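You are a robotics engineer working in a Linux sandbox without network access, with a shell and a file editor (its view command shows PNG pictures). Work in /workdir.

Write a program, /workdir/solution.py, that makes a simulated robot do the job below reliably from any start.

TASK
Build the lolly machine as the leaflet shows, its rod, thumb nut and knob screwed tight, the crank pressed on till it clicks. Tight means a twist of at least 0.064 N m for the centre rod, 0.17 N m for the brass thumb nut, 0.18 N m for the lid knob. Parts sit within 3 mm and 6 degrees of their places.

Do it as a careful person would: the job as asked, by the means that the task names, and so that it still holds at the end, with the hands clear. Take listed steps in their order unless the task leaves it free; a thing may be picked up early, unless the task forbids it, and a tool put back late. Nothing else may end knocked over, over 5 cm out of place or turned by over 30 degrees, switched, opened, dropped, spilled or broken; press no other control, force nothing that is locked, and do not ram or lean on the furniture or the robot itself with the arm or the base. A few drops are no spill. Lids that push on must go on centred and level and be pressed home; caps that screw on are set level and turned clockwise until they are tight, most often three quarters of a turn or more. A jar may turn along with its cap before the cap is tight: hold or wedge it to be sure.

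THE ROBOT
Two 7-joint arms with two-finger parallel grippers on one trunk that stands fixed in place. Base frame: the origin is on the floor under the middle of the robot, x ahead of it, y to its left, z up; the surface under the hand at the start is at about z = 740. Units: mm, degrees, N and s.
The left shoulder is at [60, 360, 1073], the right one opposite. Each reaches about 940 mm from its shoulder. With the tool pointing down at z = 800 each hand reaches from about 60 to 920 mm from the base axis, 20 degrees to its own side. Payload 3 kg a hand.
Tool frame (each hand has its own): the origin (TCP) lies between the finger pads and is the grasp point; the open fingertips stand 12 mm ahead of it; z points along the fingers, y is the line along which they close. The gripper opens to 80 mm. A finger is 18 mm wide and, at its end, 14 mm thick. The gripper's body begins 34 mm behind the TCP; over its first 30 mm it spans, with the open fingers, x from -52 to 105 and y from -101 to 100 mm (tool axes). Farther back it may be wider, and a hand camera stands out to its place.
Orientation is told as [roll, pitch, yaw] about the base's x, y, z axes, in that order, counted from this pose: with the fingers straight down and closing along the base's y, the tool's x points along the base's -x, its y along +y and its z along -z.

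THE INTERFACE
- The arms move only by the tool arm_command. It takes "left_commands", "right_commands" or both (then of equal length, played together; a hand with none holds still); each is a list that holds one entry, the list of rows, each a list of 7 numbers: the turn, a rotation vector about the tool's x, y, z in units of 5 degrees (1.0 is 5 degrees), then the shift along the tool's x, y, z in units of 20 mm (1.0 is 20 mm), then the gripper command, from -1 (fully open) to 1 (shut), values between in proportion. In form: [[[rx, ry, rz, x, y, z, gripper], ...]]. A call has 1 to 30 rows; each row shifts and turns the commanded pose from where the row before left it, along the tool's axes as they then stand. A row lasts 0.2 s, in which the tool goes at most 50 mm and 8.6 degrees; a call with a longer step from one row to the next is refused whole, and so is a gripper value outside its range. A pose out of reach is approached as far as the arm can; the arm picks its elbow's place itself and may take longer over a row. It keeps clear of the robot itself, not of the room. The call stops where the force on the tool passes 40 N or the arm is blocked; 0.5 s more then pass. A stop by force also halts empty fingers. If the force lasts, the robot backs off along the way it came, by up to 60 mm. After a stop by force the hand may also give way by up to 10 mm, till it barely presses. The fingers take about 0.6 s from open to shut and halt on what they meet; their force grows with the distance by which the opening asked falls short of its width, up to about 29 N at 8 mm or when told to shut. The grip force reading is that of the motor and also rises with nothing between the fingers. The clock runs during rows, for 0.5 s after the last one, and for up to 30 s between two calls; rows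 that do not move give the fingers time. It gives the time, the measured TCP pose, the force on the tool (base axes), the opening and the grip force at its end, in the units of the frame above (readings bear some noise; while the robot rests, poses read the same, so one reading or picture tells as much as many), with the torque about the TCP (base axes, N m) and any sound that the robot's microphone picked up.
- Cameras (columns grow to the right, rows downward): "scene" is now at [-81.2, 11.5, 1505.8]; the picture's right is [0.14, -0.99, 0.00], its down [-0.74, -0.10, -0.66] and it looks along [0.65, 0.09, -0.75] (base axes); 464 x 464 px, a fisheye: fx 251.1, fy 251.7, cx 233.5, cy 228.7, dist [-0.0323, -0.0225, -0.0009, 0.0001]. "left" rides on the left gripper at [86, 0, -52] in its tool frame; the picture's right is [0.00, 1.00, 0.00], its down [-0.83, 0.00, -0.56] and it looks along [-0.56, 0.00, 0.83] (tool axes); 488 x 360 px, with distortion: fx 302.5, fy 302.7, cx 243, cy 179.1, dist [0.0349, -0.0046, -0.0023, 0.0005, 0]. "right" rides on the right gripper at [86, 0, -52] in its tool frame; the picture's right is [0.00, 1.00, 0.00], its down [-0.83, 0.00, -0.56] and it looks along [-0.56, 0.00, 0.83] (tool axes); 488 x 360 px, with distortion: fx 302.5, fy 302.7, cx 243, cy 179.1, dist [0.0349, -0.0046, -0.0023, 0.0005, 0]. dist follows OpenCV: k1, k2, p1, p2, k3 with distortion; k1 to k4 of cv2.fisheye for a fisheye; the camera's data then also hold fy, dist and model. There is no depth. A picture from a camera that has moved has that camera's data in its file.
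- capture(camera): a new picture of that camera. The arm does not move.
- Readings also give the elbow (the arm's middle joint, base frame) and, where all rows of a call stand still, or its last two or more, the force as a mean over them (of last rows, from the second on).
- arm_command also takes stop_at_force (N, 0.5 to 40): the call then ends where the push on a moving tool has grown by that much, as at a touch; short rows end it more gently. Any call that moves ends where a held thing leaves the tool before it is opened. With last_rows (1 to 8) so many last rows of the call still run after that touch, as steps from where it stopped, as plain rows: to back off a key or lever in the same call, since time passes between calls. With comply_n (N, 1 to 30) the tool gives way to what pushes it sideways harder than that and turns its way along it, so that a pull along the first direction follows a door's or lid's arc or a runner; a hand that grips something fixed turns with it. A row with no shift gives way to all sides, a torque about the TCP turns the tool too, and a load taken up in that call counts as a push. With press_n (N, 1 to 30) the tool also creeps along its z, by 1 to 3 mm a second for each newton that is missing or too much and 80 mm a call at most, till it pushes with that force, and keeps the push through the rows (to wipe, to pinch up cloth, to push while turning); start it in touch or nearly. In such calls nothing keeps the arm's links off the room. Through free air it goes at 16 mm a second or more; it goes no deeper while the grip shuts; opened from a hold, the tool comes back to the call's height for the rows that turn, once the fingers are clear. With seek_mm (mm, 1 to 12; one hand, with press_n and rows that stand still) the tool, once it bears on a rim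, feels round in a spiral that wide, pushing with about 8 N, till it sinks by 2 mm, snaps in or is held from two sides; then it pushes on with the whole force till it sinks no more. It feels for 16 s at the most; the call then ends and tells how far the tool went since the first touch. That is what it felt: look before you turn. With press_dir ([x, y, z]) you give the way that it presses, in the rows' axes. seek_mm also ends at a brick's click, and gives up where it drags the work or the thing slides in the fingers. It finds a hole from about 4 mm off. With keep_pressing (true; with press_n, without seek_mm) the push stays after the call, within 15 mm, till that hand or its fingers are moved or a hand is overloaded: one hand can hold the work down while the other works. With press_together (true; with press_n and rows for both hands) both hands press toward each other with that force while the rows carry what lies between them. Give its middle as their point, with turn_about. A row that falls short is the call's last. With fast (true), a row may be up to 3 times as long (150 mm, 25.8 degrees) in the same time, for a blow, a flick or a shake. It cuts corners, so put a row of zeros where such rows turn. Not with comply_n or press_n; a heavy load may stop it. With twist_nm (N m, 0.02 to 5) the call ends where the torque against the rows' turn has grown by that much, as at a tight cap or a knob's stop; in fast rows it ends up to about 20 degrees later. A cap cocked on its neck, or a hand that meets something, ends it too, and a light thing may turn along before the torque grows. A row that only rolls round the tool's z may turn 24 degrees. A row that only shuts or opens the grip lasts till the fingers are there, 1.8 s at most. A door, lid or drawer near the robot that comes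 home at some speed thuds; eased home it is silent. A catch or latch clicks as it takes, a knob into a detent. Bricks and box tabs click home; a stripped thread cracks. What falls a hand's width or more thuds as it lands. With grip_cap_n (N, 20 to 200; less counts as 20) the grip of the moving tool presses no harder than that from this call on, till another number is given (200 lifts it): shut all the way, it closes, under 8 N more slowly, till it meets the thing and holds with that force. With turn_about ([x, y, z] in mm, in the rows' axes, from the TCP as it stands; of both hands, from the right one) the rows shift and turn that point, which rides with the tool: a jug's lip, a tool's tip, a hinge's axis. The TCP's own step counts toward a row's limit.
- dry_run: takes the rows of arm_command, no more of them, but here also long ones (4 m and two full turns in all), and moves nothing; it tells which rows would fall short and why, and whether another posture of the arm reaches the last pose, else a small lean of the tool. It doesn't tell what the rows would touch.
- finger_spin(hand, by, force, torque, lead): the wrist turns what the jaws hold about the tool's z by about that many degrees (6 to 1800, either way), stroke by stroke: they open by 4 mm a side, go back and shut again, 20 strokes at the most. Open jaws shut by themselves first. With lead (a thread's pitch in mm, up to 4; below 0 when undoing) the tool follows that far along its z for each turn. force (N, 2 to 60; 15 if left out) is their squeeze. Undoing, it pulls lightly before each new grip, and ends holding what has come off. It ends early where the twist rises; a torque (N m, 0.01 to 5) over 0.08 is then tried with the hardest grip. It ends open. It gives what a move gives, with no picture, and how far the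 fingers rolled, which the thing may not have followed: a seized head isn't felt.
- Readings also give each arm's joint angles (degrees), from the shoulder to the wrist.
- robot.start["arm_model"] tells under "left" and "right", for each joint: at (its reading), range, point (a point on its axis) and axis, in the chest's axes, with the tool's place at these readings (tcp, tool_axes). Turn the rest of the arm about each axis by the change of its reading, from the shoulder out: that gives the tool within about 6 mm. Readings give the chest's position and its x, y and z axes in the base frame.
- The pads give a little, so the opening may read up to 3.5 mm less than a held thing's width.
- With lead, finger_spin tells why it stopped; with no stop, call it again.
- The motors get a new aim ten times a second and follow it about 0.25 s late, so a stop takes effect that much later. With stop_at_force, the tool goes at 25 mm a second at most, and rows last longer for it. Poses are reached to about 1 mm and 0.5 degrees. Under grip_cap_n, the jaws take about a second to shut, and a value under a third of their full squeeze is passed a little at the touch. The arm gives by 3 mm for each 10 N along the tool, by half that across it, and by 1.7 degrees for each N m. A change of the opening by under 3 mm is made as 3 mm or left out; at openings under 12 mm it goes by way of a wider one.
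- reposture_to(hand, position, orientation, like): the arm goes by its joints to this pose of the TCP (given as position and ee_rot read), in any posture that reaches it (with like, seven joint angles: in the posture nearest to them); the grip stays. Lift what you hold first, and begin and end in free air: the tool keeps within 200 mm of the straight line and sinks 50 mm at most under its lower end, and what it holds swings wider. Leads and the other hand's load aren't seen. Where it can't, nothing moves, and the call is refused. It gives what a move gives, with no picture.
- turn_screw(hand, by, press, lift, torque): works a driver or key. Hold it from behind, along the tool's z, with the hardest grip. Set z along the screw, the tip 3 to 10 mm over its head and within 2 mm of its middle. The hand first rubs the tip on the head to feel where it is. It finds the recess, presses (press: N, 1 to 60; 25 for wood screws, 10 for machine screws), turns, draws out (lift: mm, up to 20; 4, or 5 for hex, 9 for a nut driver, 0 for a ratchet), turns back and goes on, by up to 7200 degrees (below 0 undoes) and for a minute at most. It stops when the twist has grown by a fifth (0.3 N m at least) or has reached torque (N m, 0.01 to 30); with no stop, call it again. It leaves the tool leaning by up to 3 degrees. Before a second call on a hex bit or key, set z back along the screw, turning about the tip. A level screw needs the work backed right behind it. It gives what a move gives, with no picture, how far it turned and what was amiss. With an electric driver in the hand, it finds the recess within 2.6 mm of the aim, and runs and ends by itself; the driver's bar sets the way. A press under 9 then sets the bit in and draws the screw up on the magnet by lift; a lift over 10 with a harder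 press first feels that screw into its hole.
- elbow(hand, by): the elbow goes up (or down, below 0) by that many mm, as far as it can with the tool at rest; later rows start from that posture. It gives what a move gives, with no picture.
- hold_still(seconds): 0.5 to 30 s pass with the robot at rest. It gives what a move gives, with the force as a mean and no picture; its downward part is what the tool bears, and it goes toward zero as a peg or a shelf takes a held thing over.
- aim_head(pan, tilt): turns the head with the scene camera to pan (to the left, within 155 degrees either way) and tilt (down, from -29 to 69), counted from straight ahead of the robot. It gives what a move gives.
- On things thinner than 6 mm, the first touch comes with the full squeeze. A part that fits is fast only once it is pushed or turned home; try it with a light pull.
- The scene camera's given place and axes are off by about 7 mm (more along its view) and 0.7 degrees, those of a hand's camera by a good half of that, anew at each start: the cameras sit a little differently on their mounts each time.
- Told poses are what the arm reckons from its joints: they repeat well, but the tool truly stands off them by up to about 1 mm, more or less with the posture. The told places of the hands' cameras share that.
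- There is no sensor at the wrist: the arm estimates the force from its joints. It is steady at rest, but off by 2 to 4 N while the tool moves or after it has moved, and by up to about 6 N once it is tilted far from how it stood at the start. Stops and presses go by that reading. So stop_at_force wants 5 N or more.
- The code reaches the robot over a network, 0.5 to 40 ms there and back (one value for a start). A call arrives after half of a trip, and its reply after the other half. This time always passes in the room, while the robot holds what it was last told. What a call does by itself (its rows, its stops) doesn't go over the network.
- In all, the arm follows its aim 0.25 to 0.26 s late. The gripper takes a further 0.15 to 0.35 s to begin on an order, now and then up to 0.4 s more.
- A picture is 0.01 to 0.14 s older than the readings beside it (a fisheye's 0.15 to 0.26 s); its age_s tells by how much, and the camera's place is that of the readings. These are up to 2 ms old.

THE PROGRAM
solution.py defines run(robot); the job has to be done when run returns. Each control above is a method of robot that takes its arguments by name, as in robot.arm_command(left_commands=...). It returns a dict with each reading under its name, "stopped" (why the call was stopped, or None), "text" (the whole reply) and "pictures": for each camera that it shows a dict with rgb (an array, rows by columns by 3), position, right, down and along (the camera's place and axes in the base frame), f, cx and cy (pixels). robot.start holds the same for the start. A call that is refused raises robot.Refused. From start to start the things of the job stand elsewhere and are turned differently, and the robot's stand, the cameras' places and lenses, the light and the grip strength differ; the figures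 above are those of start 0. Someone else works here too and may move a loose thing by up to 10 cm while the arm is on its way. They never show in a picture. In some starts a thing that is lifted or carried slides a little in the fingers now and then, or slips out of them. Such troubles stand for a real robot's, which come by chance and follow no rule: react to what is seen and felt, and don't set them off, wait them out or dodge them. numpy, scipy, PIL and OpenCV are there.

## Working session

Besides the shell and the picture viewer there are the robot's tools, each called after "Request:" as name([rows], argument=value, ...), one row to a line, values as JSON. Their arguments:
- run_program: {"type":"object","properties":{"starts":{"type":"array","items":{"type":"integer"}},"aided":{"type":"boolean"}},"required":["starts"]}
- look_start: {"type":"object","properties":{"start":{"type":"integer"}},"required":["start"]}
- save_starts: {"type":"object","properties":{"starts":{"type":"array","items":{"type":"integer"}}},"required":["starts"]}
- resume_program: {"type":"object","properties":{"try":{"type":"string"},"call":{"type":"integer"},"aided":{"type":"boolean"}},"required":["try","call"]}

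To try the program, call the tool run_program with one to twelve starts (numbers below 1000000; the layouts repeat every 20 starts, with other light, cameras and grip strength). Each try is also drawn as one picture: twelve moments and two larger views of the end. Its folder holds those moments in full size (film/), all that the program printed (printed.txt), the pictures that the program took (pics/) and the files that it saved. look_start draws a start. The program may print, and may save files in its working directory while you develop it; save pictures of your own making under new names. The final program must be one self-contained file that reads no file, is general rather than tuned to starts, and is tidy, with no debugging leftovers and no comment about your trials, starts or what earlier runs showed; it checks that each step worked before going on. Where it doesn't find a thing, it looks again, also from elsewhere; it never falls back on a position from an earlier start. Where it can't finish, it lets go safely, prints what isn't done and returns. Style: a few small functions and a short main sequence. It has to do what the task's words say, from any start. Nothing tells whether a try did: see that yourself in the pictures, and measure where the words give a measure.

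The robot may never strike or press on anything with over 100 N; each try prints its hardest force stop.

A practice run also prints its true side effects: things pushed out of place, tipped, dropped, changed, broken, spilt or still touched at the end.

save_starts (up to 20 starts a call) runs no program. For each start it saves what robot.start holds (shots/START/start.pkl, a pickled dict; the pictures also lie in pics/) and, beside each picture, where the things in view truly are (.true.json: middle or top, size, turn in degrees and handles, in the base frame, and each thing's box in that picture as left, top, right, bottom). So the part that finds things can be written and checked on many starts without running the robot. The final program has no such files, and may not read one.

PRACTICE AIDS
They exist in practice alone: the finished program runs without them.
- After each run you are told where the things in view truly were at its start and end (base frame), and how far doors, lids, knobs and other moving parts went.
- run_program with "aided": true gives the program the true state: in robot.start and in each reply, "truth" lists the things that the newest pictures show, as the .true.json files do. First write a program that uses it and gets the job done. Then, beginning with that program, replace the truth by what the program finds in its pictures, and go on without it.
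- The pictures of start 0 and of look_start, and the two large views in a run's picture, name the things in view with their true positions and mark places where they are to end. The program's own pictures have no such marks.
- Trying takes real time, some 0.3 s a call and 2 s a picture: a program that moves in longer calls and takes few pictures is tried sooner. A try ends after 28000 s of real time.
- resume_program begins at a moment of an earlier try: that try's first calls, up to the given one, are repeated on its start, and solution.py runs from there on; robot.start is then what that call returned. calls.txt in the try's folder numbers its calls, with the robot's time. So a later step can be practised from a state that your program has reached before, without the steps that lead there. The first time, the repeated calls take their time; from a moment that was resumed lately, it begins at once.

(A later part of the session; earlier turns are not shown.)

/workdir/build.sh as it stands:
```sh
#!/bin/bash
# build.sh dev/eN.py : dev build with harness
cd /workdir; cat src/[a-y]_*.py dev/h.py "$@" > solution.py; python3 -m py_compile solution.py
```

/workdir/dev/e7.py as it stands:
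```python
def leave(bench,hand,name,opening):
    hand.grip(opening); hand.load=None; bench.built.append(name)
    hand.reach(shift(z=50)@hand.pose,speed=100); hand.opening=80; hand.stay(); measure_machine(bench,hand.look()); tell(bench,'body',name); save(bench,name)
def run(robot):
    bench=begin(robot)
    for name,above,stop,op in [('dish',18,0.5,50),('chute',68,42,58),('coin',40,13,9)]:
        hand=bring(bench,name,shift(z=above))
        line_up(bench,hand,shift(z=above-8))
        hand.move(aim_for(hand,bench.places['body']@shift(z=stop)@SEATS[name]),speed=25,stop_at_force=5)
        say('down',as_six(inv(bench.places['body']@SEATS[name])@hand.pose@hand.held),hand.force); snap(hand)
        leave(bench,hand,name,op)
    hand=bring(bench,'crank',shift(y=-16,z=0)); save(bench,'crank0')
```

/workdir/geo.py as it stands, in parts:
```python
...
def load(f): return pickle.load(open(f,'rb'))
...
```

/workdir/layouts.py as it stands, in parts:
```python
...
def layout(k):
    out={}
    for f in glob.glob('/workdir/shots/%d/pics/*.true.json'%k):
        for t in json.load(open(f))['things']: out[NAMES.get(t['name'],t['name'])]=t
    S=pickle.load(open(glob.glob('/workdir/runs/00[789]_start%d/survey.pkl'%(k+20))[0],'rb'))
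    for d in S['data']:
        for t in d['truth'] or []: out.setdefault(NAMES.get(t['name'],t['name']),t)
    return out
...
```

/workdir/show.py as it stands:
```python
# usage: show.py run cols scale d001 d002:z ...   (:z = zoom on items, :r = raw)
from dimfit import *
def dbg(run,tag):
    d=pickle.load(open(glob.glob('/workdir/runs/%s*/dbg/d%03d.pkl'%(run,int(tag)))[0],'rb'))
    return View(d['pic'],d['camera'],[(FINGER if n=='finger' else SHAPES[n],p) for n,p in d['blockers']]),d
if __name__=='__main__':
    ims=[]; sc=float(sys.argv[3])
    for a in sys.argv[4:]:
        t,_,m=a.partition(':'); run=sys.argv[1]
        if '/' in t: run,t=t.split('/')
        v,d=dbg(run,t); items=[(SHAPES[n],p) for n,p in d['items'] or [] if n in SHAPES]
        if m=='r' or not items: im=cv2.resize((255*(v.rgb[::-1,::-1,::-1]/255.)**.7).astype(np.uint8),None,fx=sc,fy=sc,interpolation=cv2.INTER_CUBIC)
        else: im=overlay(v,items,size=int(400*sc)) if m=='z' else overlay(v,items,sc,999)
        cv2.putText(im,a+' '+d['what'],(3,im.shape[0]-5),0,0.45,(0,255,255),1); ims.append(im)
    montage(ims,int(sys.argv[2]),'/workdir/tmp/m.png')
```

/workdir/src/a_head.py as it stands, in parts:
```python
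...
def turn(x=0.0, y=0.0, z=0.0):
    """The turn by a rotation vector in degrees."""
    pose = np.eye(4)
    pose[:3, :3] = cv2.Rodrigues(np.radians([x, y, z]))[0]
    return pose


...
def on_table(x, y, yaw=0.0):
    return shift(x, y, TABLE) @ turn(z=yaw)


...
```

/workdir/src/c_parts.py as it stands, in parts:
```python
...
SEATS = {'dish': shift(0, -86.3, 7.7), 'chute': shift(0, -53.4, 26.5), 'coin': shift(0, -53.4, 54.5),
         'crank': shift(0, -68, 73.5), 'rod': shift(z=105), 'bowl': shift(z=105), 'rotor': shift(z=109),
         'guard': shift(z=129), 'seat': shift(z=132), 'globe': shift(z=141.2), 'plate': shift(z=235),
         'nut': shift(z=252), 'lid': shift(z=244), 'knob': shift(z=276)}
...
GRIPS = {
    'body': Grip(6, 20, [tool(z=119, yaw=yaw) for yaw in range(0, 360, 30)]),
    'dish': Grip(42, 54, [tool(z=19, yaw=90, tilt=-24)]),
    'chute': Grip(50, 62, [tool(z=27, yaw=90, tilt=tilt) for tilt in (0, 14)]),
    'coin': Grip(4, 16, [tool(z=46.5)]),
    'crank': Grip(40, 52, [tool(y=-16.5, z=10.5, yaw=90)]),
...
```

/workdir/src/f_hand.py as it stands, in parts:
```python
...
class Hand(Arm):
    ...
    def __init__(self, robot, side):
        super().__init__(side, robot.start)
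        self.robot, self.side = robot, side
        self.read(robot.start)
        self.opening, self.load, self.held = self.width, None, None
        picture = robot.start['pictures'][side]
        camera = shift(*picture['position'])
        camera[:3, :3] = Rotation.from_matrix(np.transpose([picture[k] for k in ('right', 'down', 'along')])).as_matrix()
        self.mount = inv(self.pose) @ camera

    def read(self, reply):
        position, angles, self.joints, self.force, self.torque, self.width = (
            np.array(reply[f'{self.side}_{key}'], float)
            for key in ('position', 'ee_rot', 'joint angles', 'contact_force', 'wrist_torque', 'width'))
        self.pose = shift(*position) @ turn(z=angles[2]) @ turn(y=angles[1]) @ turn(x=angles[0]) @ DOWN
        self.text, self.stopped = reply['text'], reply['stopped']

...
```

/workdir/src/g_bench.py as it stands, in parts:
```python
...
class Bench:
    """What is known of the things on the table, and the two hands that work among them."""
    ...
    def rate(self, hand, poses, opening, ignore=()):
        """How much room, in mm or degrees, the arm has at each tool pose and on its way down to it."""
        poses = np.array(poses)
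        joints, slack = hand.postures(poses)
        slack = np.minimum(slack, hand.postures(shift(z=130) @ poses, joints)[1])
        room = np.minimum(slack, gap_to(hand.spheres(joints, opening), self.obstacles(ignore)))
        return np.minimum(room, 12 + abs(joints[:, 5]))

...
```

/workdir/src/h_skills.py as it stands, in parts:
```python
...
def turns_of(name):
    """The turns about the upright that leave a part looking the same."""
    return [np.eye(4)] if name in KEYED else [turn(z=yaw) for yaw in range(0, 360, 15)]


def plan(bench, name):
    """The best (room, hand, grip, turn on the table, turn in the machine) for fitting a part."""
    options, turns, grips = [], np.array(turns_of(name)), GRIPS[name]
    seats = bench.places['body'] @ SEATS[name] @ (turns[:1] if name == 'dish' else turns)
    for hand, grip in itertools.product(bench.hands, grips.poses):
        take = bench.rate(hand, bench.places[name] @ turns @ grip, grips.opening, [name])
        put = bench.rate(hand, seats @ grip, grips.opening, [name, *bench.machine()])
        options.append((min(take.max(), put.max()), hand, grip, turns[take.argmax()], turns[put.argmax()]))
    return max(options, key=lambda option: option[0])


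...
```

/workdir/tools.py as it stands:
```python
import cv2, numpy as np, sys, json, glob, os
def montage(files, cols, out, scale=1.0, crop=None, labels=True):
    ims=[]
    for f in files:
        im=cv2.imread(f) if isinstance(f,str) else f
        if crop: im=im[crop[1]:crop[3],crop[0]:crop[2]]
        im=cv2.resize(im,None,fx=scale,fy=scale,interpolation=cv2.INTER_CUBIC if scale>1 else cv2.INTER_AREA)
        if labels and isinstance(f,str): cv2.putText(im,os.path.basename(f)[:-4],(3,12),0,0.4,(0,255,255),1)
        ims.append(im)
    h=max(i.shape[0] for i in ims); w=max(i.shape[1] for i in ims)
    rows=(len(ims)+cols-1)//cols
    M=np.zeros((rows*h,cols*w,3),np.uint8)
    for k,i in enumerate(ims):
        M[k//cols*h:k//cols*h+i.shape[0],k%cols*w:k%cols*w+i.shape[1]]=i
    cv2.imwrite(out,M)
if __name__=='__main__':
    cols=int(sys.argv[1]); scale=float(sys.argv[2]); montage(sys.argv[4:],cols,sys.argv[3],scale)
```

Request:
run_program(starts=[0], aided=true)

```text
start 0: the program crashed; ended at 16 s after 10 calls; force stops 0; side effects: lolly dish is still touched; picture: runs/015_start0/film.png
truly, at the start (base frame, mm): lolly machine body middle [476.0, 20.0, 798.0], turned -58.0 degrees; catch dish middle [497.0, 468.0, 749.0], turned -68.0 degrees; chute plate middle [622.0, 211.0, 752.0], turned 173.0 degrees; coin mechanism middle [475.0, 291.0, 771.0], turned -92.0 degrees; feed bowl middle [622.0, 395.0, 757.0], turned -34.0 degrees; portion rotor middle [748.0, -17.0, 750.0], turned 176.0 degrees; rotor guard middle [701.0, 242.0, 749.0], turned 65.0 degrees; globe seat middle [387.0, -187.0, 748.0], turned 73.0 degrees; clear globe middle [507.0, -395.0, 790.0], turned 104.0 degrees; globe top plate middle [617.0, -169.0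, 749.0], turned -135.0 degrees; domed lid middle [372.0, -322.0, 756.0], turned 22.0 degrees; crank handle middle [641.0, -6.0, 748.0], turned 41.0 degrees; centre rod middle [480.0, 205.0, 838.0], turned -92.0 degrees; brass thumb nut middle [664.0, -86.0, 747.0], turned 147.0 degrees; lid knob middle [543.0, -134.0, 751.0], turned 8.0 degrees; timber parts holder middle [483.0, 300.0, 757.0], turned -92.0 degrees
truly, at the end (base frame, mm): lolly machine body middle [476.0, 20.0, 798.0], turned -58.0 degrees; catch dish middle [496.0, 468.0, 799.0], turned -68.0 degrees; chute plate middle [622.0, 211.0, 752.0], turned 173.0 degrees; coin mechanism middle [475.0, 291.0, 771.0], turned -92.0 degrees; feed bowl middle [622.0, 395.0, 757.0], turned -34.0 degrees; portion rotor middle [748.0, -17.0, 750.0], turned 176.0 degrees; rotor guard middle [701.0, 242.0, 749.0], turned 65.0 degrees; globe seat middle [387.0, -187.0, 748.0], turned 73.0 degrees; clear globe middle [507.0, -395.0, 790.0], turned 104.0 degrees; globe top plate middle [617.0, -169.0, 749.0], turned -135.0 degrees; domed lid middle [372.0, -322.0, 756.0], turned 22.0 degrees; crank handle middle [641.0, -6.0, 748.0], turned 41.0 degrees; centre rod middle [480.0, 205.0, 838.0], turned -92.0 degrees; timber parts holder middle [483.0, 300.0, 757.0], turned -92.0 degrees; lolly machine leaflet middle [900.0, 306.0, 873.0], turned -88.0 degrees
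Traceback (most recent call last):
  File "solution.py", line 794, in run
    hand=bring(bench,name,shift(z=above))
  File "solution.py", line 727, in bring
    bench.travel(hand, bench.places['body'] @ above @ SEATS[name] @ in_machine_turn @ inv(hand.held))
    ~~~~~~~~~~~~^^^^^^^^^^^^^^^^^^^^^^^^^^^^^^^^^^^^^^^^^^^^^^^^^^^^^^^^^^^^^^^^^^^^^^^^^^^^^^^^^^^^^
  File "solution.py", line 632, in travel
    raise Trouble(f'the {hand.side} hand finds no clear way')
<run_path>.Trouble: the left hand finds no clear way
```

```bash
cd /workdir && ./lg
```

```text
[0 0s] mount [-0.52  1.54 -1.6  -0.    0.02  0.3 ] 0.95
[0 0s] mount [-1.95  2.9  -2.3   0.    0.01  0.19] 0.99
[0 0s] plan dish  left -8.34
[6 11s] measure dish d001 [ 0.72 -1.2  -0.01  0.    0.    0.  ] 0.63
[9 15s] gripped dish  40.0 [ 0.3 -1.   0.1]
```

```bash
cd /workdir && cat > off.py <<'E'
import glob,pickle,time,sys,types
exec(''.join(open(f).read() for f in sorted(glob.glob('/workdir/src/[a-y]_*.py'))))
np.set_printoptions(suppress=True,linewidth=200,precision=1)
from tools import montage
import dimfit as _d
true_pose,survey_data,NAMES=_d.true_pose,_d.survey,_d.NAMES
LAY=pickle.load(open('/workdir/tmp/layouts.pkl','rb'))
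def debug(*a): pass
def mkbench(k):
    r=types.SimpleNamespace(start=pickle.load(open('/workdir/shots/%d/start.pkl'%k,'rb')))
    b=Bench(r); b.places={n:true_pose(t) for n,t in LAY[k].items()}; return b
E
cat > tmp/p1.py <<'E'
from off import *
b=mkbench(0); b.places={}
h=b.hands[0]; yaws=np.arange(-180,180,15)
print('yaw        ',' '.join('%4d'%y for y in yaws))
t0=time.time()
for x,y in [(450,0),(550,0),(650,0),(550,150),(550,-150)]:
    B=np.array([on_table(x,y,a) for a in yaws])
    for n in('dish','chute','coin'):
        r=b.rate(h,B@SEATS[n]@GRIPS[n].poses[0],50); print(x,y,n.ljust(5),' '.join('%4d'%v for v in r))
print(time.time()-t0)
for x,y in [(450,0),(550,0),(650,0),(750,0),(550,150),(550,-150),(650,-150),(550,-250)]:
    T=np.array(turns_of('nut'))
    print(x,y,{n:int(max(b.rate(h,on_table(x,y)@SEATS[n]@T@g,30).max() for g in GRIPS[n].poses)) for n in('rod','bowl','rotor','globe','knob')})
E
python3 - < tmp/p1.py
```

```text
yaw         -180 -165 -150 -135 -120 -105  -90  -75  -60  -45  -30  -15    0   15   30   45   60   75   90  105  120  135  150  165
450 0 dish    25   15    9  -99    7  -64  -13  -10  -11  -15  -17   -9    0    8   17   27   36   45   53   57   58   50   42   33
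450 0 chute   32   31   30   30   30   31   31   32   34   25   10   -3  -14    0   13   26   40   40   39   38   37   35   34   33
450 0 coin    35   33   32   32   32   33   35   37   40   41   42   43   44   45   44   31   17    3  -10   -7    6   20   35   38
550 0 dish    31   20   21   15   14   19    8    5    0   -4  -11  -17   -7    1   11   17   17   22   31   42   49   54   51   41
550 0 chute   40   39   38   37   37   38   39   40   41   32   17    3  -11   -6    7   21   34   48   48   47   46   44   43   41
550 0 coin    45   44   43   43   43   43   44   45   46   47   49   50   51   52   50   36   23    9   -4  -13    0   15   30   45
650 0 dish    40   28   16   18   20   17   18   23   13    5   -2   -9  -16  -99  -99  -99  -99  -99  -99  -99   11   33   45   51
650 0 chute   50   48   47   47   46   47   47   49   50   38   23    8   -6  -11    2   16   30   39   41   44   48   50   52   52
650 0 coin    54   53   52   51   51   51   52   53   54   56   54   50   45   42   39   37   27   13    0  -14   -3   11   25   41
550 150 dish    36   28   19   11  -99  -99   12  -15  -10  -10  -13  -20  -12   -3    5   14   24   33   42   50   56   59   53   44
550 150 chute   33   32   31   31   30   30   31   31   32   34   30   15    0  -13   -4    9   22   36   40   40   39   37   36   35
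550 150 coin    39   36   34   33   32   32   33   35   37   39   41   42   43   44   45   45   35   21    7   -5  -12    2   16   31
550 -150 dish    29   18   16   19   15   19   26   16    7    0   -8  -99  -99  -99  -99  -99  -99  -99  -99  -99   25   43   49   41
550 -150 chute   50   49   49   48   49   49   51   52   38   23    8   -5  -12    2   16   30   32   34   38   42   47   49   52   52
550 -150 coin    55   54   53   53   53   54   55   56   53   49   44   40   35   32   30   27   13    0  -14   -3   11   25   40   56
0.1362457275390625
450 0 {'rod': 47, 'bowl': 67, 'rotor': 67, 'globe': 64, 'knob': 48}
550 0 {'rod': 62, 'bowl': 65, 'rotor': 64, 'globe': 63, 'knob': 59}
650 0 {'rod': 37, 'bowl': 63, 'rotor': 58, 'globe': 59, 'knob': 33}
750 0 {'rod': -99, 'bowl': 52, 'rotor': 46, 'globe': 47, 'knob': -99}
550 150 {'rod': 47, 'bowl': 67, 'rotor': 65, 'globe': 62, 'knob': 49}
550 -150 {'rod': 31, 'bowl': 61, 'rotor': 55, 'globe': 58, 'knob': 26}
650 -150 {'rod': -99, 'bowl': 50, 'rotor': 46, 'globe': 45, 'knob': -99}
550 -250 {'rod': -99, 'bowl': 49, 'rotor': 48, 'globe': 43, 'knob': -99}
```

```bash
cd /workdir && python3 - <<'E'
s=open('/workdir/src/h_skills.py').read()
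s=s.replace('''    seats = bench.places['body'] @ SEATS[name] @ (turns[:1] if name == 'dish' else turns)
''','''    seat_turns = np.array([turn(z=yaw) for yaw in (0, -12, 12, -24, 24)]) if name == 'dish' else turns
    seats = bench.places['body'] @ SEATS[name] @ seat_turns
''').replace("turns[put.argmax()]","seat_turns[put.argmax()]")
open('/workdir/src/h_skills.py','w').write(s)
E
sed -i 's/tilt=-24/tilt=-22/' src/c_parts.py
cat > tmp/p2.py <<'E'
from off import *
for k in range(20):
    b=mkbench(k); t0=time.time(); out=[]
    for n in SEATS:
        r=plan(b,n); out.append('%s %s%3d'%(n[:3],r[1].side[0],r[0])); b.places.pop(n); b.built.append(n)
    print('%2d'%k,' '.join(out),round(time.time()-t0,1))
E
python3 - < tmp/p2.py
```

```text
 0 dis l  4 chu l 18 coi l  5 cra r 36 rod r 46 bow l 53 rot r 33 gua l 47 sea r 44 glo r 58 pla r 38 nut r  0 lid l 34 kno r 31 0.7
 1 dis r  7 chu l 24 coi l  5 cra r  8 rod r 45 bow l 57 rot l 26 gua l 33 sea r 56 glo l 58 pla r -7 nut r 35 lid l-58 kno r  6 0.7
 2 dis r 12 chu r 28 coi l  5 cra l 11 rod r 33 bow l 45 rot l 53 gua r 39 sea r 50 glo r 53 pla r 35 nut l 25 lid r 10 kno r 29 0.7
 3 dis r -3 chu l-20 coi r  1 cra r 14 rod r 17 bow l 41 rot l 37 gua l 29 sea l 41 glo r 51 pla r 20 nut r 18 lid r 19 kno r  9 0.7
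 4 dis r 22 chu r  3 coi r-10 cra r 24 rod r 43 bow r 41 rot r 48 gua l 14 sea r 44 glo r 61 pla r 27 nut r 22 lid r-36 kno r 31 0.7
 5 dis l 18 chu r -4 coi l  5 cra l 22 rod r 48 bow l 59 rot l 24 gua l 53 sea l 46 glo r 61 pla l 47 nut r 37 lid r 36 kno r 42 0.7
 6 dis l 20 chu r 12 coi l  5 cra r-23 rod r 39 bow l 39 rot l 48 gua l 26 sea r 38 glo r 60 pla r 25 nut r 27 lid r 35 kno r -7 0.7
 7 dis l  3 chu r 24 coi l  5 cra r 25 rod r 53 bow r 42 rot r 34 gua l 53 sea r 31 glo r 64 pla l 29 nut r 23 lid l 35 kno r 12 0.7
 8 dis l 25 chu l 14 coi l  5 cra l 20 rod r 55 bow l 39 rot l 53 gua l 47 sea r 43 glo r 61 pla r 38 nut l-27 lid r 26 kno r 26 0.7
 9 dis r -1 chu l 10 coi l  5 cra l 30 rod r 57 bow l 38 rot l 50 gua l 57 sea r 53 glo r 55 pla r 28 nut l 39 lid l 36 kno r 45 0.7
10 dis l-99 chu l  1 coi l-99 cra l-99 rod l-99 bow l 54 rot l 43 gua l 34 sea r 22 glo r 32 pla l-99 nut l-99 lid l-99 kno l-99 0.7
11 dis l 22 chu l -7 coi l -2 cra l 30 rod l 28 bow l 52 rot l 20 gua l  9 sea l 44 glo l-99 pla l 39 nut l 45 lid l-99 kno l 40 0.7
12 dis r  1 chu r 27 coi l  5 cra l-21 rod r 31 bow l 36 rot r 18 gua l 56 sea r 57 glo r 58 pla r 24 nut l 27 lid r  3 kno l 33 0.7
13 dis r 25 chu l  0 coi l  5 cra l  0 rod r 28 bow l 40 rot r -2 gua l 52 sea l 56 glo r 55 pla l 45 nut l 41 lid r 31 kno r 23 0.7
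14 dis l 26 chu l 20 coi r  5 cra l-10 rod r 40 bow l 54 rot l 26 gua l 49 sea r 33 glo r 63 pla r 20 nut l-17 lid r 17 kno l 23 0.7
15 dis l  8 chu r 27 coi l  5 cra r  0 rod r 47 bow l 43 rot r 45 gua l 53 sea l 44 glo r 59 pla r -3 nut l 36 lid r 26 kno r 12 0.7
16 dis r  1 chu l 20 coi l-11 cra l 10 rod r 52 bow l 48 rot l 53 gua l 46 sea l 52 glo r 57 pla r 11 nut r 22 lid r 28 kno r 26 0.7
17 dis l 39 chu l  7 coi l  5 cra l 23 rod r 29 bow l 58 rot l 35 gua l 23 sea r 35 glo r 55 pla l 29 nut l 27 lid l 29 kno r 24 0.7
18 dis l 16 chu r 39 coi l  5 cra l-23 rod r 28 bow l 56 rot l 37 gua l 40 sea r 26 glo r 53 pla l 46 nut r 29 lid l 36 kno l 47 0.7
19 dis l-99 chu l-21 coi l  1 cra r -8 rod r 42 bow l 58 rot r 46 gua l 54 sea r 45 glo r 59 pla r 31 nut r-26 lid r 44 kno r 18 0.7
```

```bash
cd /workdir && ./build.sh dev/e7.py
```

```text
(no output)
```

Request:
run_program(starts=[2], aided=true)

```text
start 2: the program crashed; ended at 1 s after 1 calls; force stops 0; side effects: none; picture: runs/016_start2/film.png
truly, at the start (base frame, mm): lolly machine body middle [647.0, -18.0, 798.0], turned -94.0 degrees; catch dish middle [795.0, -144.0, 749.0], turned -37.0 degrees; chute plate middle [447.0, -15.0, 752.0], turned -41.0 degrees; coin mechanism middle [496.0, 169.0, 771.0], turned -89.0 degrees; feed bowl middle [712.0, 156.0, 757.0], turned -131.0 degrees; portion rotor middle [670.0, 299.0, 750.0], turned -35.0 degrees; rotor guard middle [425.0, 176.0, 749.0], turned 2.0 degrees; globe seat middle [589.0, -395.0, 748.0], turned 45.0 degrees; clear globe middle [784.0, -305.0, 790.0], turned -35.0 degrees; globe top plate middle [721.0, -442.0, 749.0], turned 49.0 degrees; domed lid middle [668.0, -139.0, 756.0], turned 87.0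 degrees; crank handle middle [602.0, 342.0, 748.0], turned 103.0 degrees; centre rod middle [506.0, 84.0, 838.0], turned -89.0 degrees; brass thumb nut middle [460.0, -156.0, 747.0], turned -55.0 degrees; lid knob middle [569.0, -163.0, 751.0], turned -50.0 degrees; timber parts holder middle [505.0, 179.0, 757.0], turned -89.0 degrees
truly, at the end (base frame, mm): lolly machine body middle [647.0, -18.0, 798.0], turned -94.0 degrees; catch dish middle [795.0, -144.0, 749.0], turned -37.0 degrees; chute plate middle [447.0, -15.0, 752.0], turned -41.0 degrees; coin mechanism middle [496.0, 169.0, 771.0], turned -89.0 degrees; feed bowl middle [712.0, 156.0, 757.0], turned -131.0 degrees; portion rotor middle [670.0, 299.0, 750.0], turned -35.0 degrees; rotor guard middle [425.0, 176.0, 749.0], turned 2.0 degrees; globe seat middle [589.0, -395.0, 748.0], turned 45.0 degrees; clear globe middle [784.0, -305.0, 790.0], turned -35.0 degrees; globe top plate middle [721.0, -442.0, 749.0], turned 49.0 degrees; domed lid middle [668.0, -139.0, 756.0], turned 87.0 degrees; crank handle middle [602.0, 342.0, 748.0], turned 103.0 degrees; centre rod middle [506.0, 84.0, 838.0], turned -89.0 degrees; brass thumb nut middle [460.0, -156.0, 747.0], turned -55.0 degrees; lid knob middle [569.0, -163.0, 751.0], turned -50.0 degrees; timber parts holder middle [505.0, 179.0, 757.0], turned -89.0 degrees
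Traceback (most recent call last):
  File "solution.py", line 795, in run
    hand=bring(bench,name,shift(z=above))
  File "solution.py", line 727, in bring
    take(bench, hand, name, grip)
    ~~~~^^^^^^^^^^^^^^^^^^^^^^^^^
  File "solution.py", line 670, in take
    bench.park(bench.other(hand))
    ~~~~~~~~~~^^^^^^^^^^^^^^^^^^^
  File "solution.py", line 637, in park
    self.travel(hand, rest)
    ~~~~~~~~~~~^^^^^^^^^^^^
  File "solution.py", line 630, in travel
    hand.reach(*route[0][:-4])
    ~~~~~~~~~~^^^^^^^^^^^^^^^^
  File "solution.py", line 523, in reach
    if self.move(*poses, speed=speed) or np.linalg.norm(as_six(inv(self.pose) @ poses[-1])) > 8:
       ~~~~~~~~~^^^^^^^^^^^^^^^^^^^^^
  File "solution.py", line 516, in move
    return self.play([as_six(inv(a) @ b) for a, b in itertools.pairwise(stations)], **options)
           ~~~~~~~~~^^^^^^^^^^^^^^^^^^^^^^^^^^^^^^^^^^^^^^^^^^^^^^^^^^^^^^^^^^^^^^^^^^^^^^^^^^
  File "solution.py", line 503, in play
    self.call('arm_command', **{f'{self.side}_commands': [rows[first:first + 30]]}, **options)
    ~~~~~~~~~^^^^^^^^^^^^^^^^^^^^^^^^^^^^^^^^^^^^^^^^^^^^^^^^^^^^^^^^^^^^^^^^^^^^^^^^^^^^^^^^^
  File "solution.py", line 497, in call
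    self.read(getattr(self.robot, control)(**arguments))
              ~~~~~~~~~~~~~~~~~~~~~~~~~~~~^^^^^^^^^^^^^
  File "solution.py", line 750, in f
    rep=getattr(s.r,k)(**a); DEV['calls']+=1; DEV['clock']=rep.get('clock',DEV['clock'])
Refused: -1.0025 is not a number from -1 to 1
```

```bash
cd /workdir && ./lg
```

```text
[0 0s] mount [-1.91  1.97 -1.85 -0.   -0.01 -0.06] 0.99
[0 0s] mount [-3.58  6.43  7.66 -0.01  0.   -0.03] 0.98
[0 0s] plan dish  right 12.61
```

```bash
cd /workdir && sed -i 's/self.opening, self.load, self.held = self.width, None, None/self.opening, self.load, self.held = 80, None, None/' src/f_hand.py && ./build.sh dev/e7.py
```

```text
(no output)
```

Request:
run_program(starts=[2], aided=true)

```text
start 2: the program crashed; ended at 48 s after 46 calls; force stops 0; side effects: none; picture: runs/017_start2/film.png
truly, at the start (base frame, mm): lolly machine body middle [647.0, -18.0, 798.0], turned -94.0 degrees; catch dish middle [795.0, -144.0, 749.0], turned -37.0 degrees; chute plate middle [447.0, -15.0, 752.0], turned -41.0 degrees; coin mechanism middle [496.0, 169.0, 771.0], turned -89.0 degrees; feed bowl middle [712.0, 156.0, 757.0], turned -131.0 degrees; portion rotor middle [670.0, 299.0, 750.0], turned -35.0 degrees; rotor guard middle [425.0, 176.0, 749.0], turned 2.0 degrees; globe seat middle [589.0, -395.0, 748.0], turned 45.0 degrees; clear globe middle [784.0, -305.0, 790.0], turned -35.0 degrees; globe top plate middle [721.0, -442.0, 749.0], turned 49.0 degrees; domed lid middle [668.0, -139.0, 756.0], turned 87.0 degrees; crank handle middle [602.0, 342.0, 748.0], turned 103.0 degrees; centre rod middle [506.0, 84.0, 838.0], turned -89.0 degrees; brass thumb nut middle [460.0, -156.0, 747.0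], turned -55.0 degrees; lid knob middle [569.0, -163.0, 751.0], turned -50.0 degrees; timber parts holder middle [505.0, 179.0, 757.0], turned -89.0 degrees
truly, at the end (base frame, mm): lolly machine body middle [650.0, -19.0, 798.0], turned -93.0 degrees; catch dish middle [591.0, -15.0, 757.0], turned -69.0 degrees; chute plate middle [471.0, 14.0, 751.0], turned -53.0 degrees; coin mechanism middle [496.0, 169.0, 771.0], turned -89.0 degrees; feed bowl middle [712.0, 156.0, 757.0], turned -131.0 degrees; portion rotor middle [670.0, 299.0, 750.0], turned -35.0 degrees; rotor guard middle [425.0, 176.0, 749.0], turned 2.0 degrees; globe seat middle [589.0, -395.0, 748.0], turned 45.0 degrees; globe top plate middle [721.0, -442.0, 749.0], turned 49.0 degrees; domed lid middle [668.0, -139.0, 756.0], turned 87.0 degrees; crank handle middle [602.0, 342.0, 748.0], turned 103.0 degrees; centre rod middle [506.0, 84.0, 838.0], turned -89.0 degrees; timber parts holder middle [505.0, 179.0, 757.0], turned -89.0 degrees
Traceback (most recent call last):
  File "solution.py", line 795, in run
    hand=bring(bench,name,shift(z=above))
  File "solution.py", line 727, in bring
    take(bench, hand, name, grip)
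    ~~~~^^^^^^^^^^^^^^^^^^^^^^^^^
  File "solution.py", line 682, in take
    hand.reach(shift(z=50) @ goal, speed=100)
    ~~~~~~~~~~^^^^^^^^^^^^^^^^^^^^^^^^^^^^^^^
  File "solution.py", line 524, in reach
    raise Trouble(f'the {self.side} hand was held up: {self.stopped or "out of reach"}')
<run_path>.Trouble: the right hand was held up: stopped in row 4 (right hand): the held thing left the tool; the commanded pose is now the measured one
```

```bash
cd /workdir && ./lg
```

```text
[0 0s] mount [-1.91  1.97 -1.85 -0.   -0.01 -0.06] 0.99
[0 0s] mount [-3.58  6.43  7.66 -0.01  0.   -0.03] 0.98
[0 0s] plan dish  right 12.61
[6 9s] measure dish d001 [ 0.33 -1.07  0.01  0.    0.    0.  ] 0.51
[12 16s] gripped dish  40.5 [1.6 0.1 0.7]
[17 23s] load dish d002 [ 0.05  0.08 -0.37  0.27 -1.38 -0.13] 0.6
[17 23s] machine  d003 [ 2.16  1.77  0.05 -0.97] [0.37]
[23 26s] load dish d004 [-0.13  0.07  0.06 -0.11 -0.04 -0.02] 0.6
[23 26s] machine  d005 [-0.43  0.19  0.03  0.07] [0.35]
[28 30s] down [ 0.24 -0.25  1.15  0.35 -0.04 25.11] [1.4 0.8 0.3]
[30 31s] snap  d006
[34 35s] machine  d007 [-0.04  1.12  0.    1.17] [0.36 0.38]
[34 35s] TRUTH body [ -1.05 -27.03  57.92] yaw 0.72 tilt 0 [  0. 117.] @ 34
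[34 35s] TRUTH dish [ -1.22 -86.16  16.92] yaw 24.72 tilt 0 [ 8. 26.] @ 34
[35 36s] SAVED dish
[35 36s] plan chute  right 28.72
[39 41s] measure chute d008 [ 0.65  0.01  0.    0.   -0.39 -1.36] 0.56
[45 47s] gripped chute  49.5 [-0.4 -1.1  0.4]
[46 48s]    > arm_command stopped in row 4 (right hand): the held thing left the tool; the commanded pose is now the measured one
```

```bash
cd /workdir && python3 show.py 017 3 1 1 2 3 5 7 8
```

```text
(no output)
```

View /workdir/tmp/m.png

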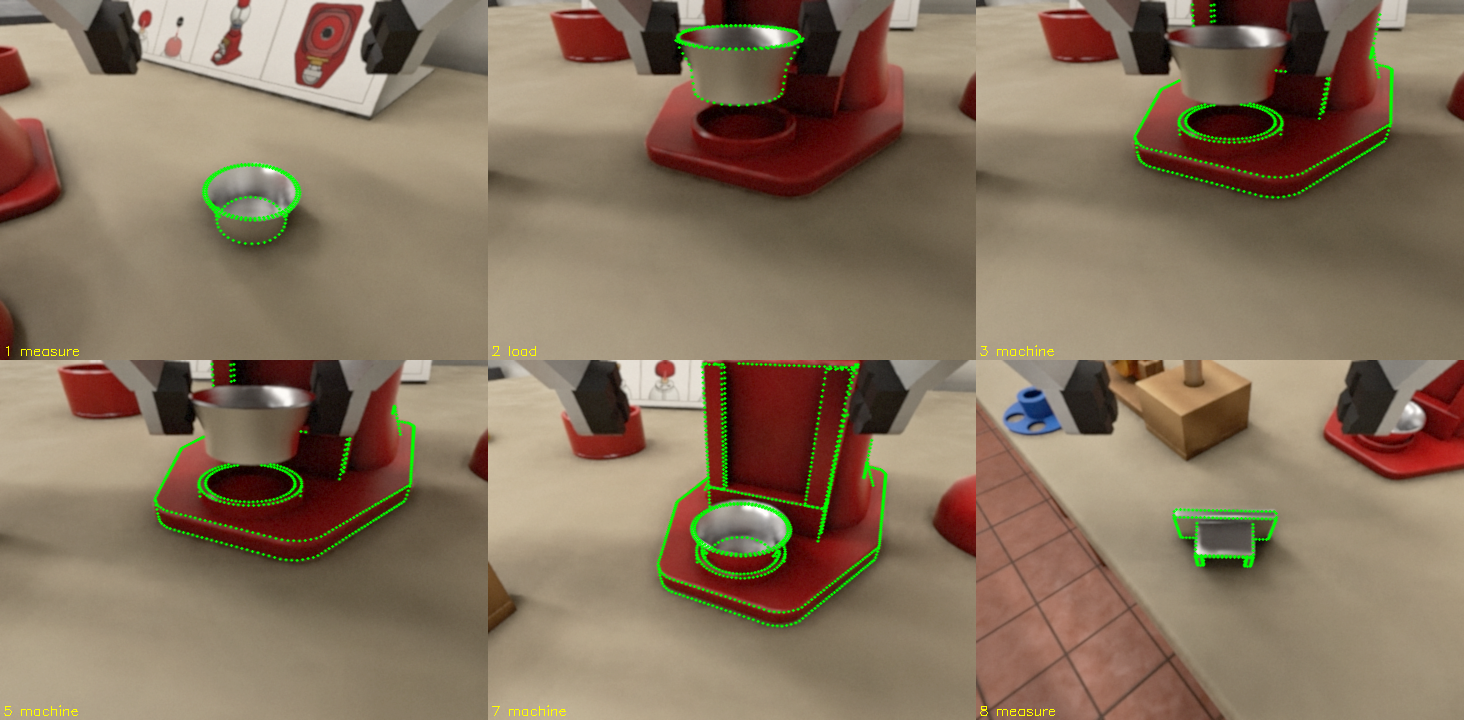

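View /workdir/runs/017_start2/film.png

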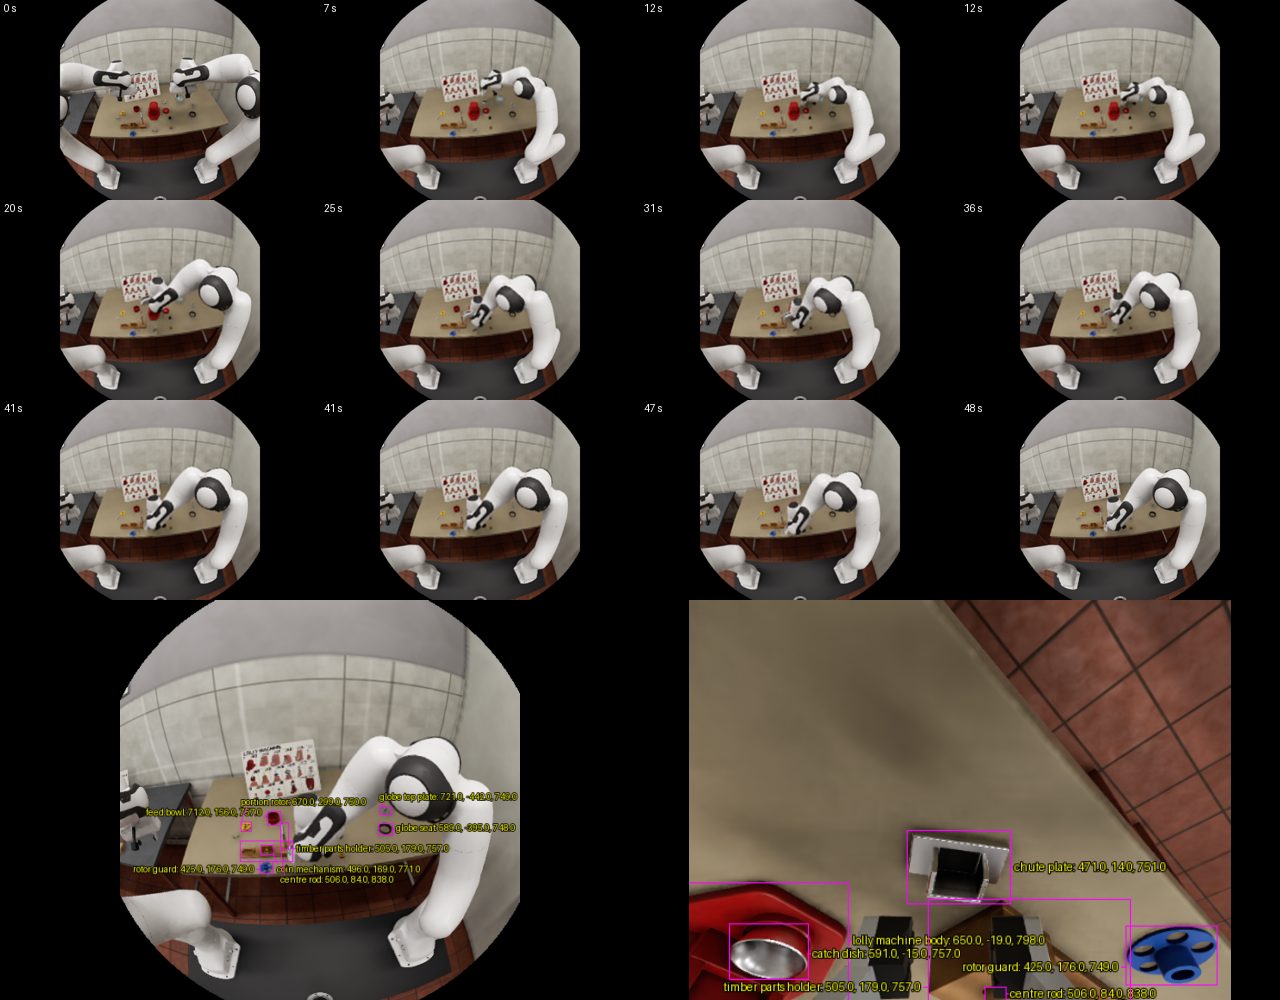

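```bash
cd /workdir && python3 - <<'E'
from show import *
for i in range(1,9):
    v,d=dbg('017',i); t=d['truth'].get('body'); print(i,d['what'],t and (t['centre'],t['yaw'],t['call']))
print(json.load(open('shots/2/pics/000_scene.true.json'))['things'][0]) if (json:=__import__('json')) else 0
E
ls runs/017_start2/film runs/017_start2/pics
```

```text
1 measure ([647.0, -18.0, 798.0], -94.0, 6)
2 load ([647.0, -18.0, 798.0], -94.0, 17)
3 machine ([647.0, -18.0, 798.0], -94.0, 17)
4 load ([647.0, -18.0, 798.0], -94.0, 23)
5 machine ([647.0, -18.0, 798.0], -94.0, 23)
6 snap ([648.0, -19.0, 798.0], -94.0, 30)
7 machine ([650.0, -19.0, 798.0], -93.0, 34)
8 measure ([650.0, -19.0, 798.0], -93.0, 39)
{'name': 'lolly machine body', 'centre': [647.0, -18.0, 798.0], 'size': [116.0, 170.0, 117.0], 'yaw': -94.0, 'tilt': 0, 'foot_top_z': [740.0, 857.0], 'box': [203, 236, 232, 280]}
runs/017_start2/film:
00_0s.png
01_7s.png
02_12s.png
03_12s.png
04_20s.png
05_25s.png
06_31s.png
07_36s.png
08_41s.png
09_41s.png
10_47s.png
11_48s.png

runs/017_start2/pics:
000_left.json
000_left.png
000_right.json
000_right.png
000_scene.json
000_scene.png
007_right.json
007_right.png
020_right.json
020_right.png
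027_right.json
027_right.png
035_right.json
035_right.png
039_right.json
039_right.png
046_right.json
046_right.png
```

```bash
cd /workdir
sed -i 's/(0, -12, 12, -24, 24)/(0, -8, 8, -16, 16)/' src/h_skills.py && sed -i 's/hand.opening=80; hand.stay(); measure_machine/hand.stay(); measure_machine/' dev/e7.py && ./build.sh dev/e7.py
```

```text
(no output)
```

Request:
run_program(starts=[22], aided=true)

```text
start 22: the program ran to its end; ended at 132 s after 121 calls; force stops 0; side effects: lolly crank is still touched; picture: runs/018_start22/film.png
truly, at the start (base frame, mm): lolly machine body middle [647.0, -18.0, 798.0], turned -94.0 degrees; catch dish middle [795.0, -144.0, 749.0], turned -37.0 degrees; chute plate middle [447.0, -14.0, 752.0], turned -41.0 degrees; coin mechanism middle [496.0, 169.0, 771.0], turned -89.0 degrees; feed bowl middle [712.0, 156.0, 757.0], turned -131.0 degrees; portion rotor middle [670.0, 299.0, 750.0], turned -35.0 degrees; rotor guard middle [425.0, 176.0, 749.0], turned 3.0 degrees; globe seat middle [589.0, -395.0, 748.0], turned 45.0 degrees; clear globe middle [785.0, -305.0, 790.0], turned -35.0 degrees; globe top plate middle [721.0, -442.0, 749.0], turned 49.0 degrees; domed lid middle [668.0, -139.0, 756.0], turned 87.0 degrees; crank handle middle [602.0, 343.0, 748.0], turned 103.0 degrees; centre rod middle [506.0, 84.0, 838.0], turned -89.0 degrees; lid knob middle [569.0, -162.0, 751.0], turned -50.0 degrees; timber parts holder middle [505.0, 179.0, 757.0], turned -89.0 degrees
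truly, at the end (base frame, mm): lolly machine body middle [648.0, -18.0, 798.0], turned -94.0 degrees; catch dish middle [589.0, -14.0, 757.0], turned -102.0 degrees; chute plate middle [612.0, -15.0, 780.0], turned -94.0 degrees; coin mechanism middle [435.0, -34.0, 752.0], turned -47.0 degrees; feed bowl middle [712.0, 156.0, 757.0], turned -131.0 degrees; portion rotor middle [670.0, 299.0, 750.0], turned -35.0 degrees; rotor guard middle [425.0, 176.0, 749.0], turned 3.0 degrees; globe seat middle [589.0, -395.0, 748.0], turned 45.0 degrees; clear globe middle [785.0, -305.0, 790.0], turned -35.0 degrees; globe top plate middle [721.0, -442.0, 749.0], turned 49.0 degrees; domed lid middle [668.0, -139.0, 756.0], turned 87.0 degrees; crank handle middle [579.0, -13.0, 813.0], turned -96.0 degrees; centre rod middle [506.0, 84.0, 838.0], turned -89.0 degrees; timber parts holder middle [504.0, 179.0, 757.0], turned -89.0 degrees; lolly machine leaflet middle [983.0, 115.0, 873.0], turned -77.0 degrees
```

```bash
cd /workdir && ./lg
```

```text
[0 0s] mount [ 0.29  1.04 -4.46 -0.   -0.02 -0.22] 0.99
[0 0s] mount [-0.77  0.25  9.3   0.01 -0.01 -0.31] 0.99
[0 0s] plan dish  right 14.32
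[6 9s] measure dish d001 [ 0.23 -2.08 -0.01  0.    0.    0.  ] 0.55
[10 14s] gripped dish  40.6 [-1.2  1.3 -0.3]
[15 22s] load dish d002 [ 0.1  -0.16 -0.34  0.29  0.67 -0.33] 0.69
[15 22s] machine  d003 [ 1.1   0.58 -0.07 -0.67] [0.46]
[21 26s] load dish d004 [ 0.09 -0.12 -0.09 -0.24  0.13  0.01] 0.69
[21 26s] machine  d005 [ 0.17  0.17 -0.08 -0.05] [0.46]
[26 30s]    > arm_command stopped in row 3 (right hand): the force on the tool changed by as much as was asked; the commanded pose now lies on the row's line, as far along as the tool got
[26 30s] down [ -0.34  -0.3    5.96   0.01   0.11 -15.08] [0.1 1.6 0.6]
[28 31s] snap  d006
[32 34s] machine  d007 [-0.64 -0.92 -0.13  0.36] [0.5  0.53]
[32 34s] TRUTH body [ -0.53 -25.83  58.28] yaw 0.36 tilt 0 [  0. 117.] @ 32
[32 34s] TRUTH dish [ -0.03 -84.97  17.28] yaw -14.64 tilt 0 [ 8. 26.] @ 32
[33 35s] SAVED dish
[33 35s] plan chute  right 28.76
[37 41s] measure chute d008 [-0.03 -0.99  0.28 -0.   -0.32 -1.1 ] 0.54
[43 48s] gripped chute  49.6 [ 0.2 -0.3  1.2]
[48 54s] load chute d009 [-0.22  0.24 -0.44  0.09  0.38 -0.82] 0.85
[48 54s] machine  d010 [-0.13 -0.32  0.    0.35] [0.52 0.55]
[54 58s] load chute d011 [-1.06  0.01  0.57  0.01  3.59 -0.06] 0.76
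[54 58s] machine  d012 [-0.06 -0.27 -0.01 -0.15] [0.54 0.38]
[59 63s] down [-0.17  0.3  42.28  0.13 -0.24  0.06] [-1.1  1.3  0.9]
[61 63s] snap  d013
[65 67s] machine  d014 [-0.05  0.37 -0.    0.1 ] [0.56 0.66 0.57]
[65 67s] TRUTH body [ -0.44 -25.62  58.29] yaw 0.07 tilt 0 [  0. 117.] @ 65
[65 67s] TRUTH chute [  0.12 -61.67  40.29] yaw 0.07 tilt 1 [26. 54.] @ 65
[66 68s] SAVED chute
[66 68s] plan coin  left 5.81
[72 80s] measure coin d015 [-0.13  0.71 -0.03  0.   -0.02 -0.59] 0.47
[78 86s] gripped coin  4.6 [0.7 0.9 0. ]
[83 93s] load coin d016 [-0.14  0.38  0.46 -1.13  0.55 -1.78] 0.5
[83 93s] machine  d017 [0.14 1.22 0.06 0.36] [0.46 0.65 0.59]
[89 97s] load coin d018 [-0.1  -0.    0.07 -0.08 -0.1   0.14] 0.53
[89 97s] machine  d019 [0.04 0.09 0.05 0.1 ] [0.45 0.62 0.37]
[94 101s]    > arm_command stopped in row 4 (left hand): the force on the tool changed by as much as was asked; the commanded pose now lies on the row's line, as far along as the tool got
[94 101s] down [ 0.36  0.23 27.37  0.1   0.16  0.05] [-1.   1.1 -0.3]
[96 102s] snap  d020
[100 106s] machine  d021 [ 0.22 -0.39  0.04 -0.4 ] [0.48 0.58 0.54 0.25]
[100 106s] TRUTH body [ -0.86 -26.53  58.14] yaw 0.01 tilt 0 [  0. 117.] @ 100
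[100 106s] TRUTH coin [  30.   -237.89   12.14] yaw 47.01 tilt 0 [ 0. 24.] @ 100
[101 107s] SAVED coin
[101 107s] plan crank  left 11.83
[105 112s] measure crank d022 [ 0.62 -0.23  0.05  0.   -0.11 -0.44] 0.27
[111 119s] gripped crank  39.3 [-0.7  0.3  0. ]
[116 128s] load crank d023 [-0.47  0.26  0.04 -0.64  2.2  -1.02] 0.58
[116 128s] machine  d024 [ 0.58  1.14  0.06 -0.98] [0.44 0.47 0.74 0.1 ]
[121 132s] SAVED crank0
```

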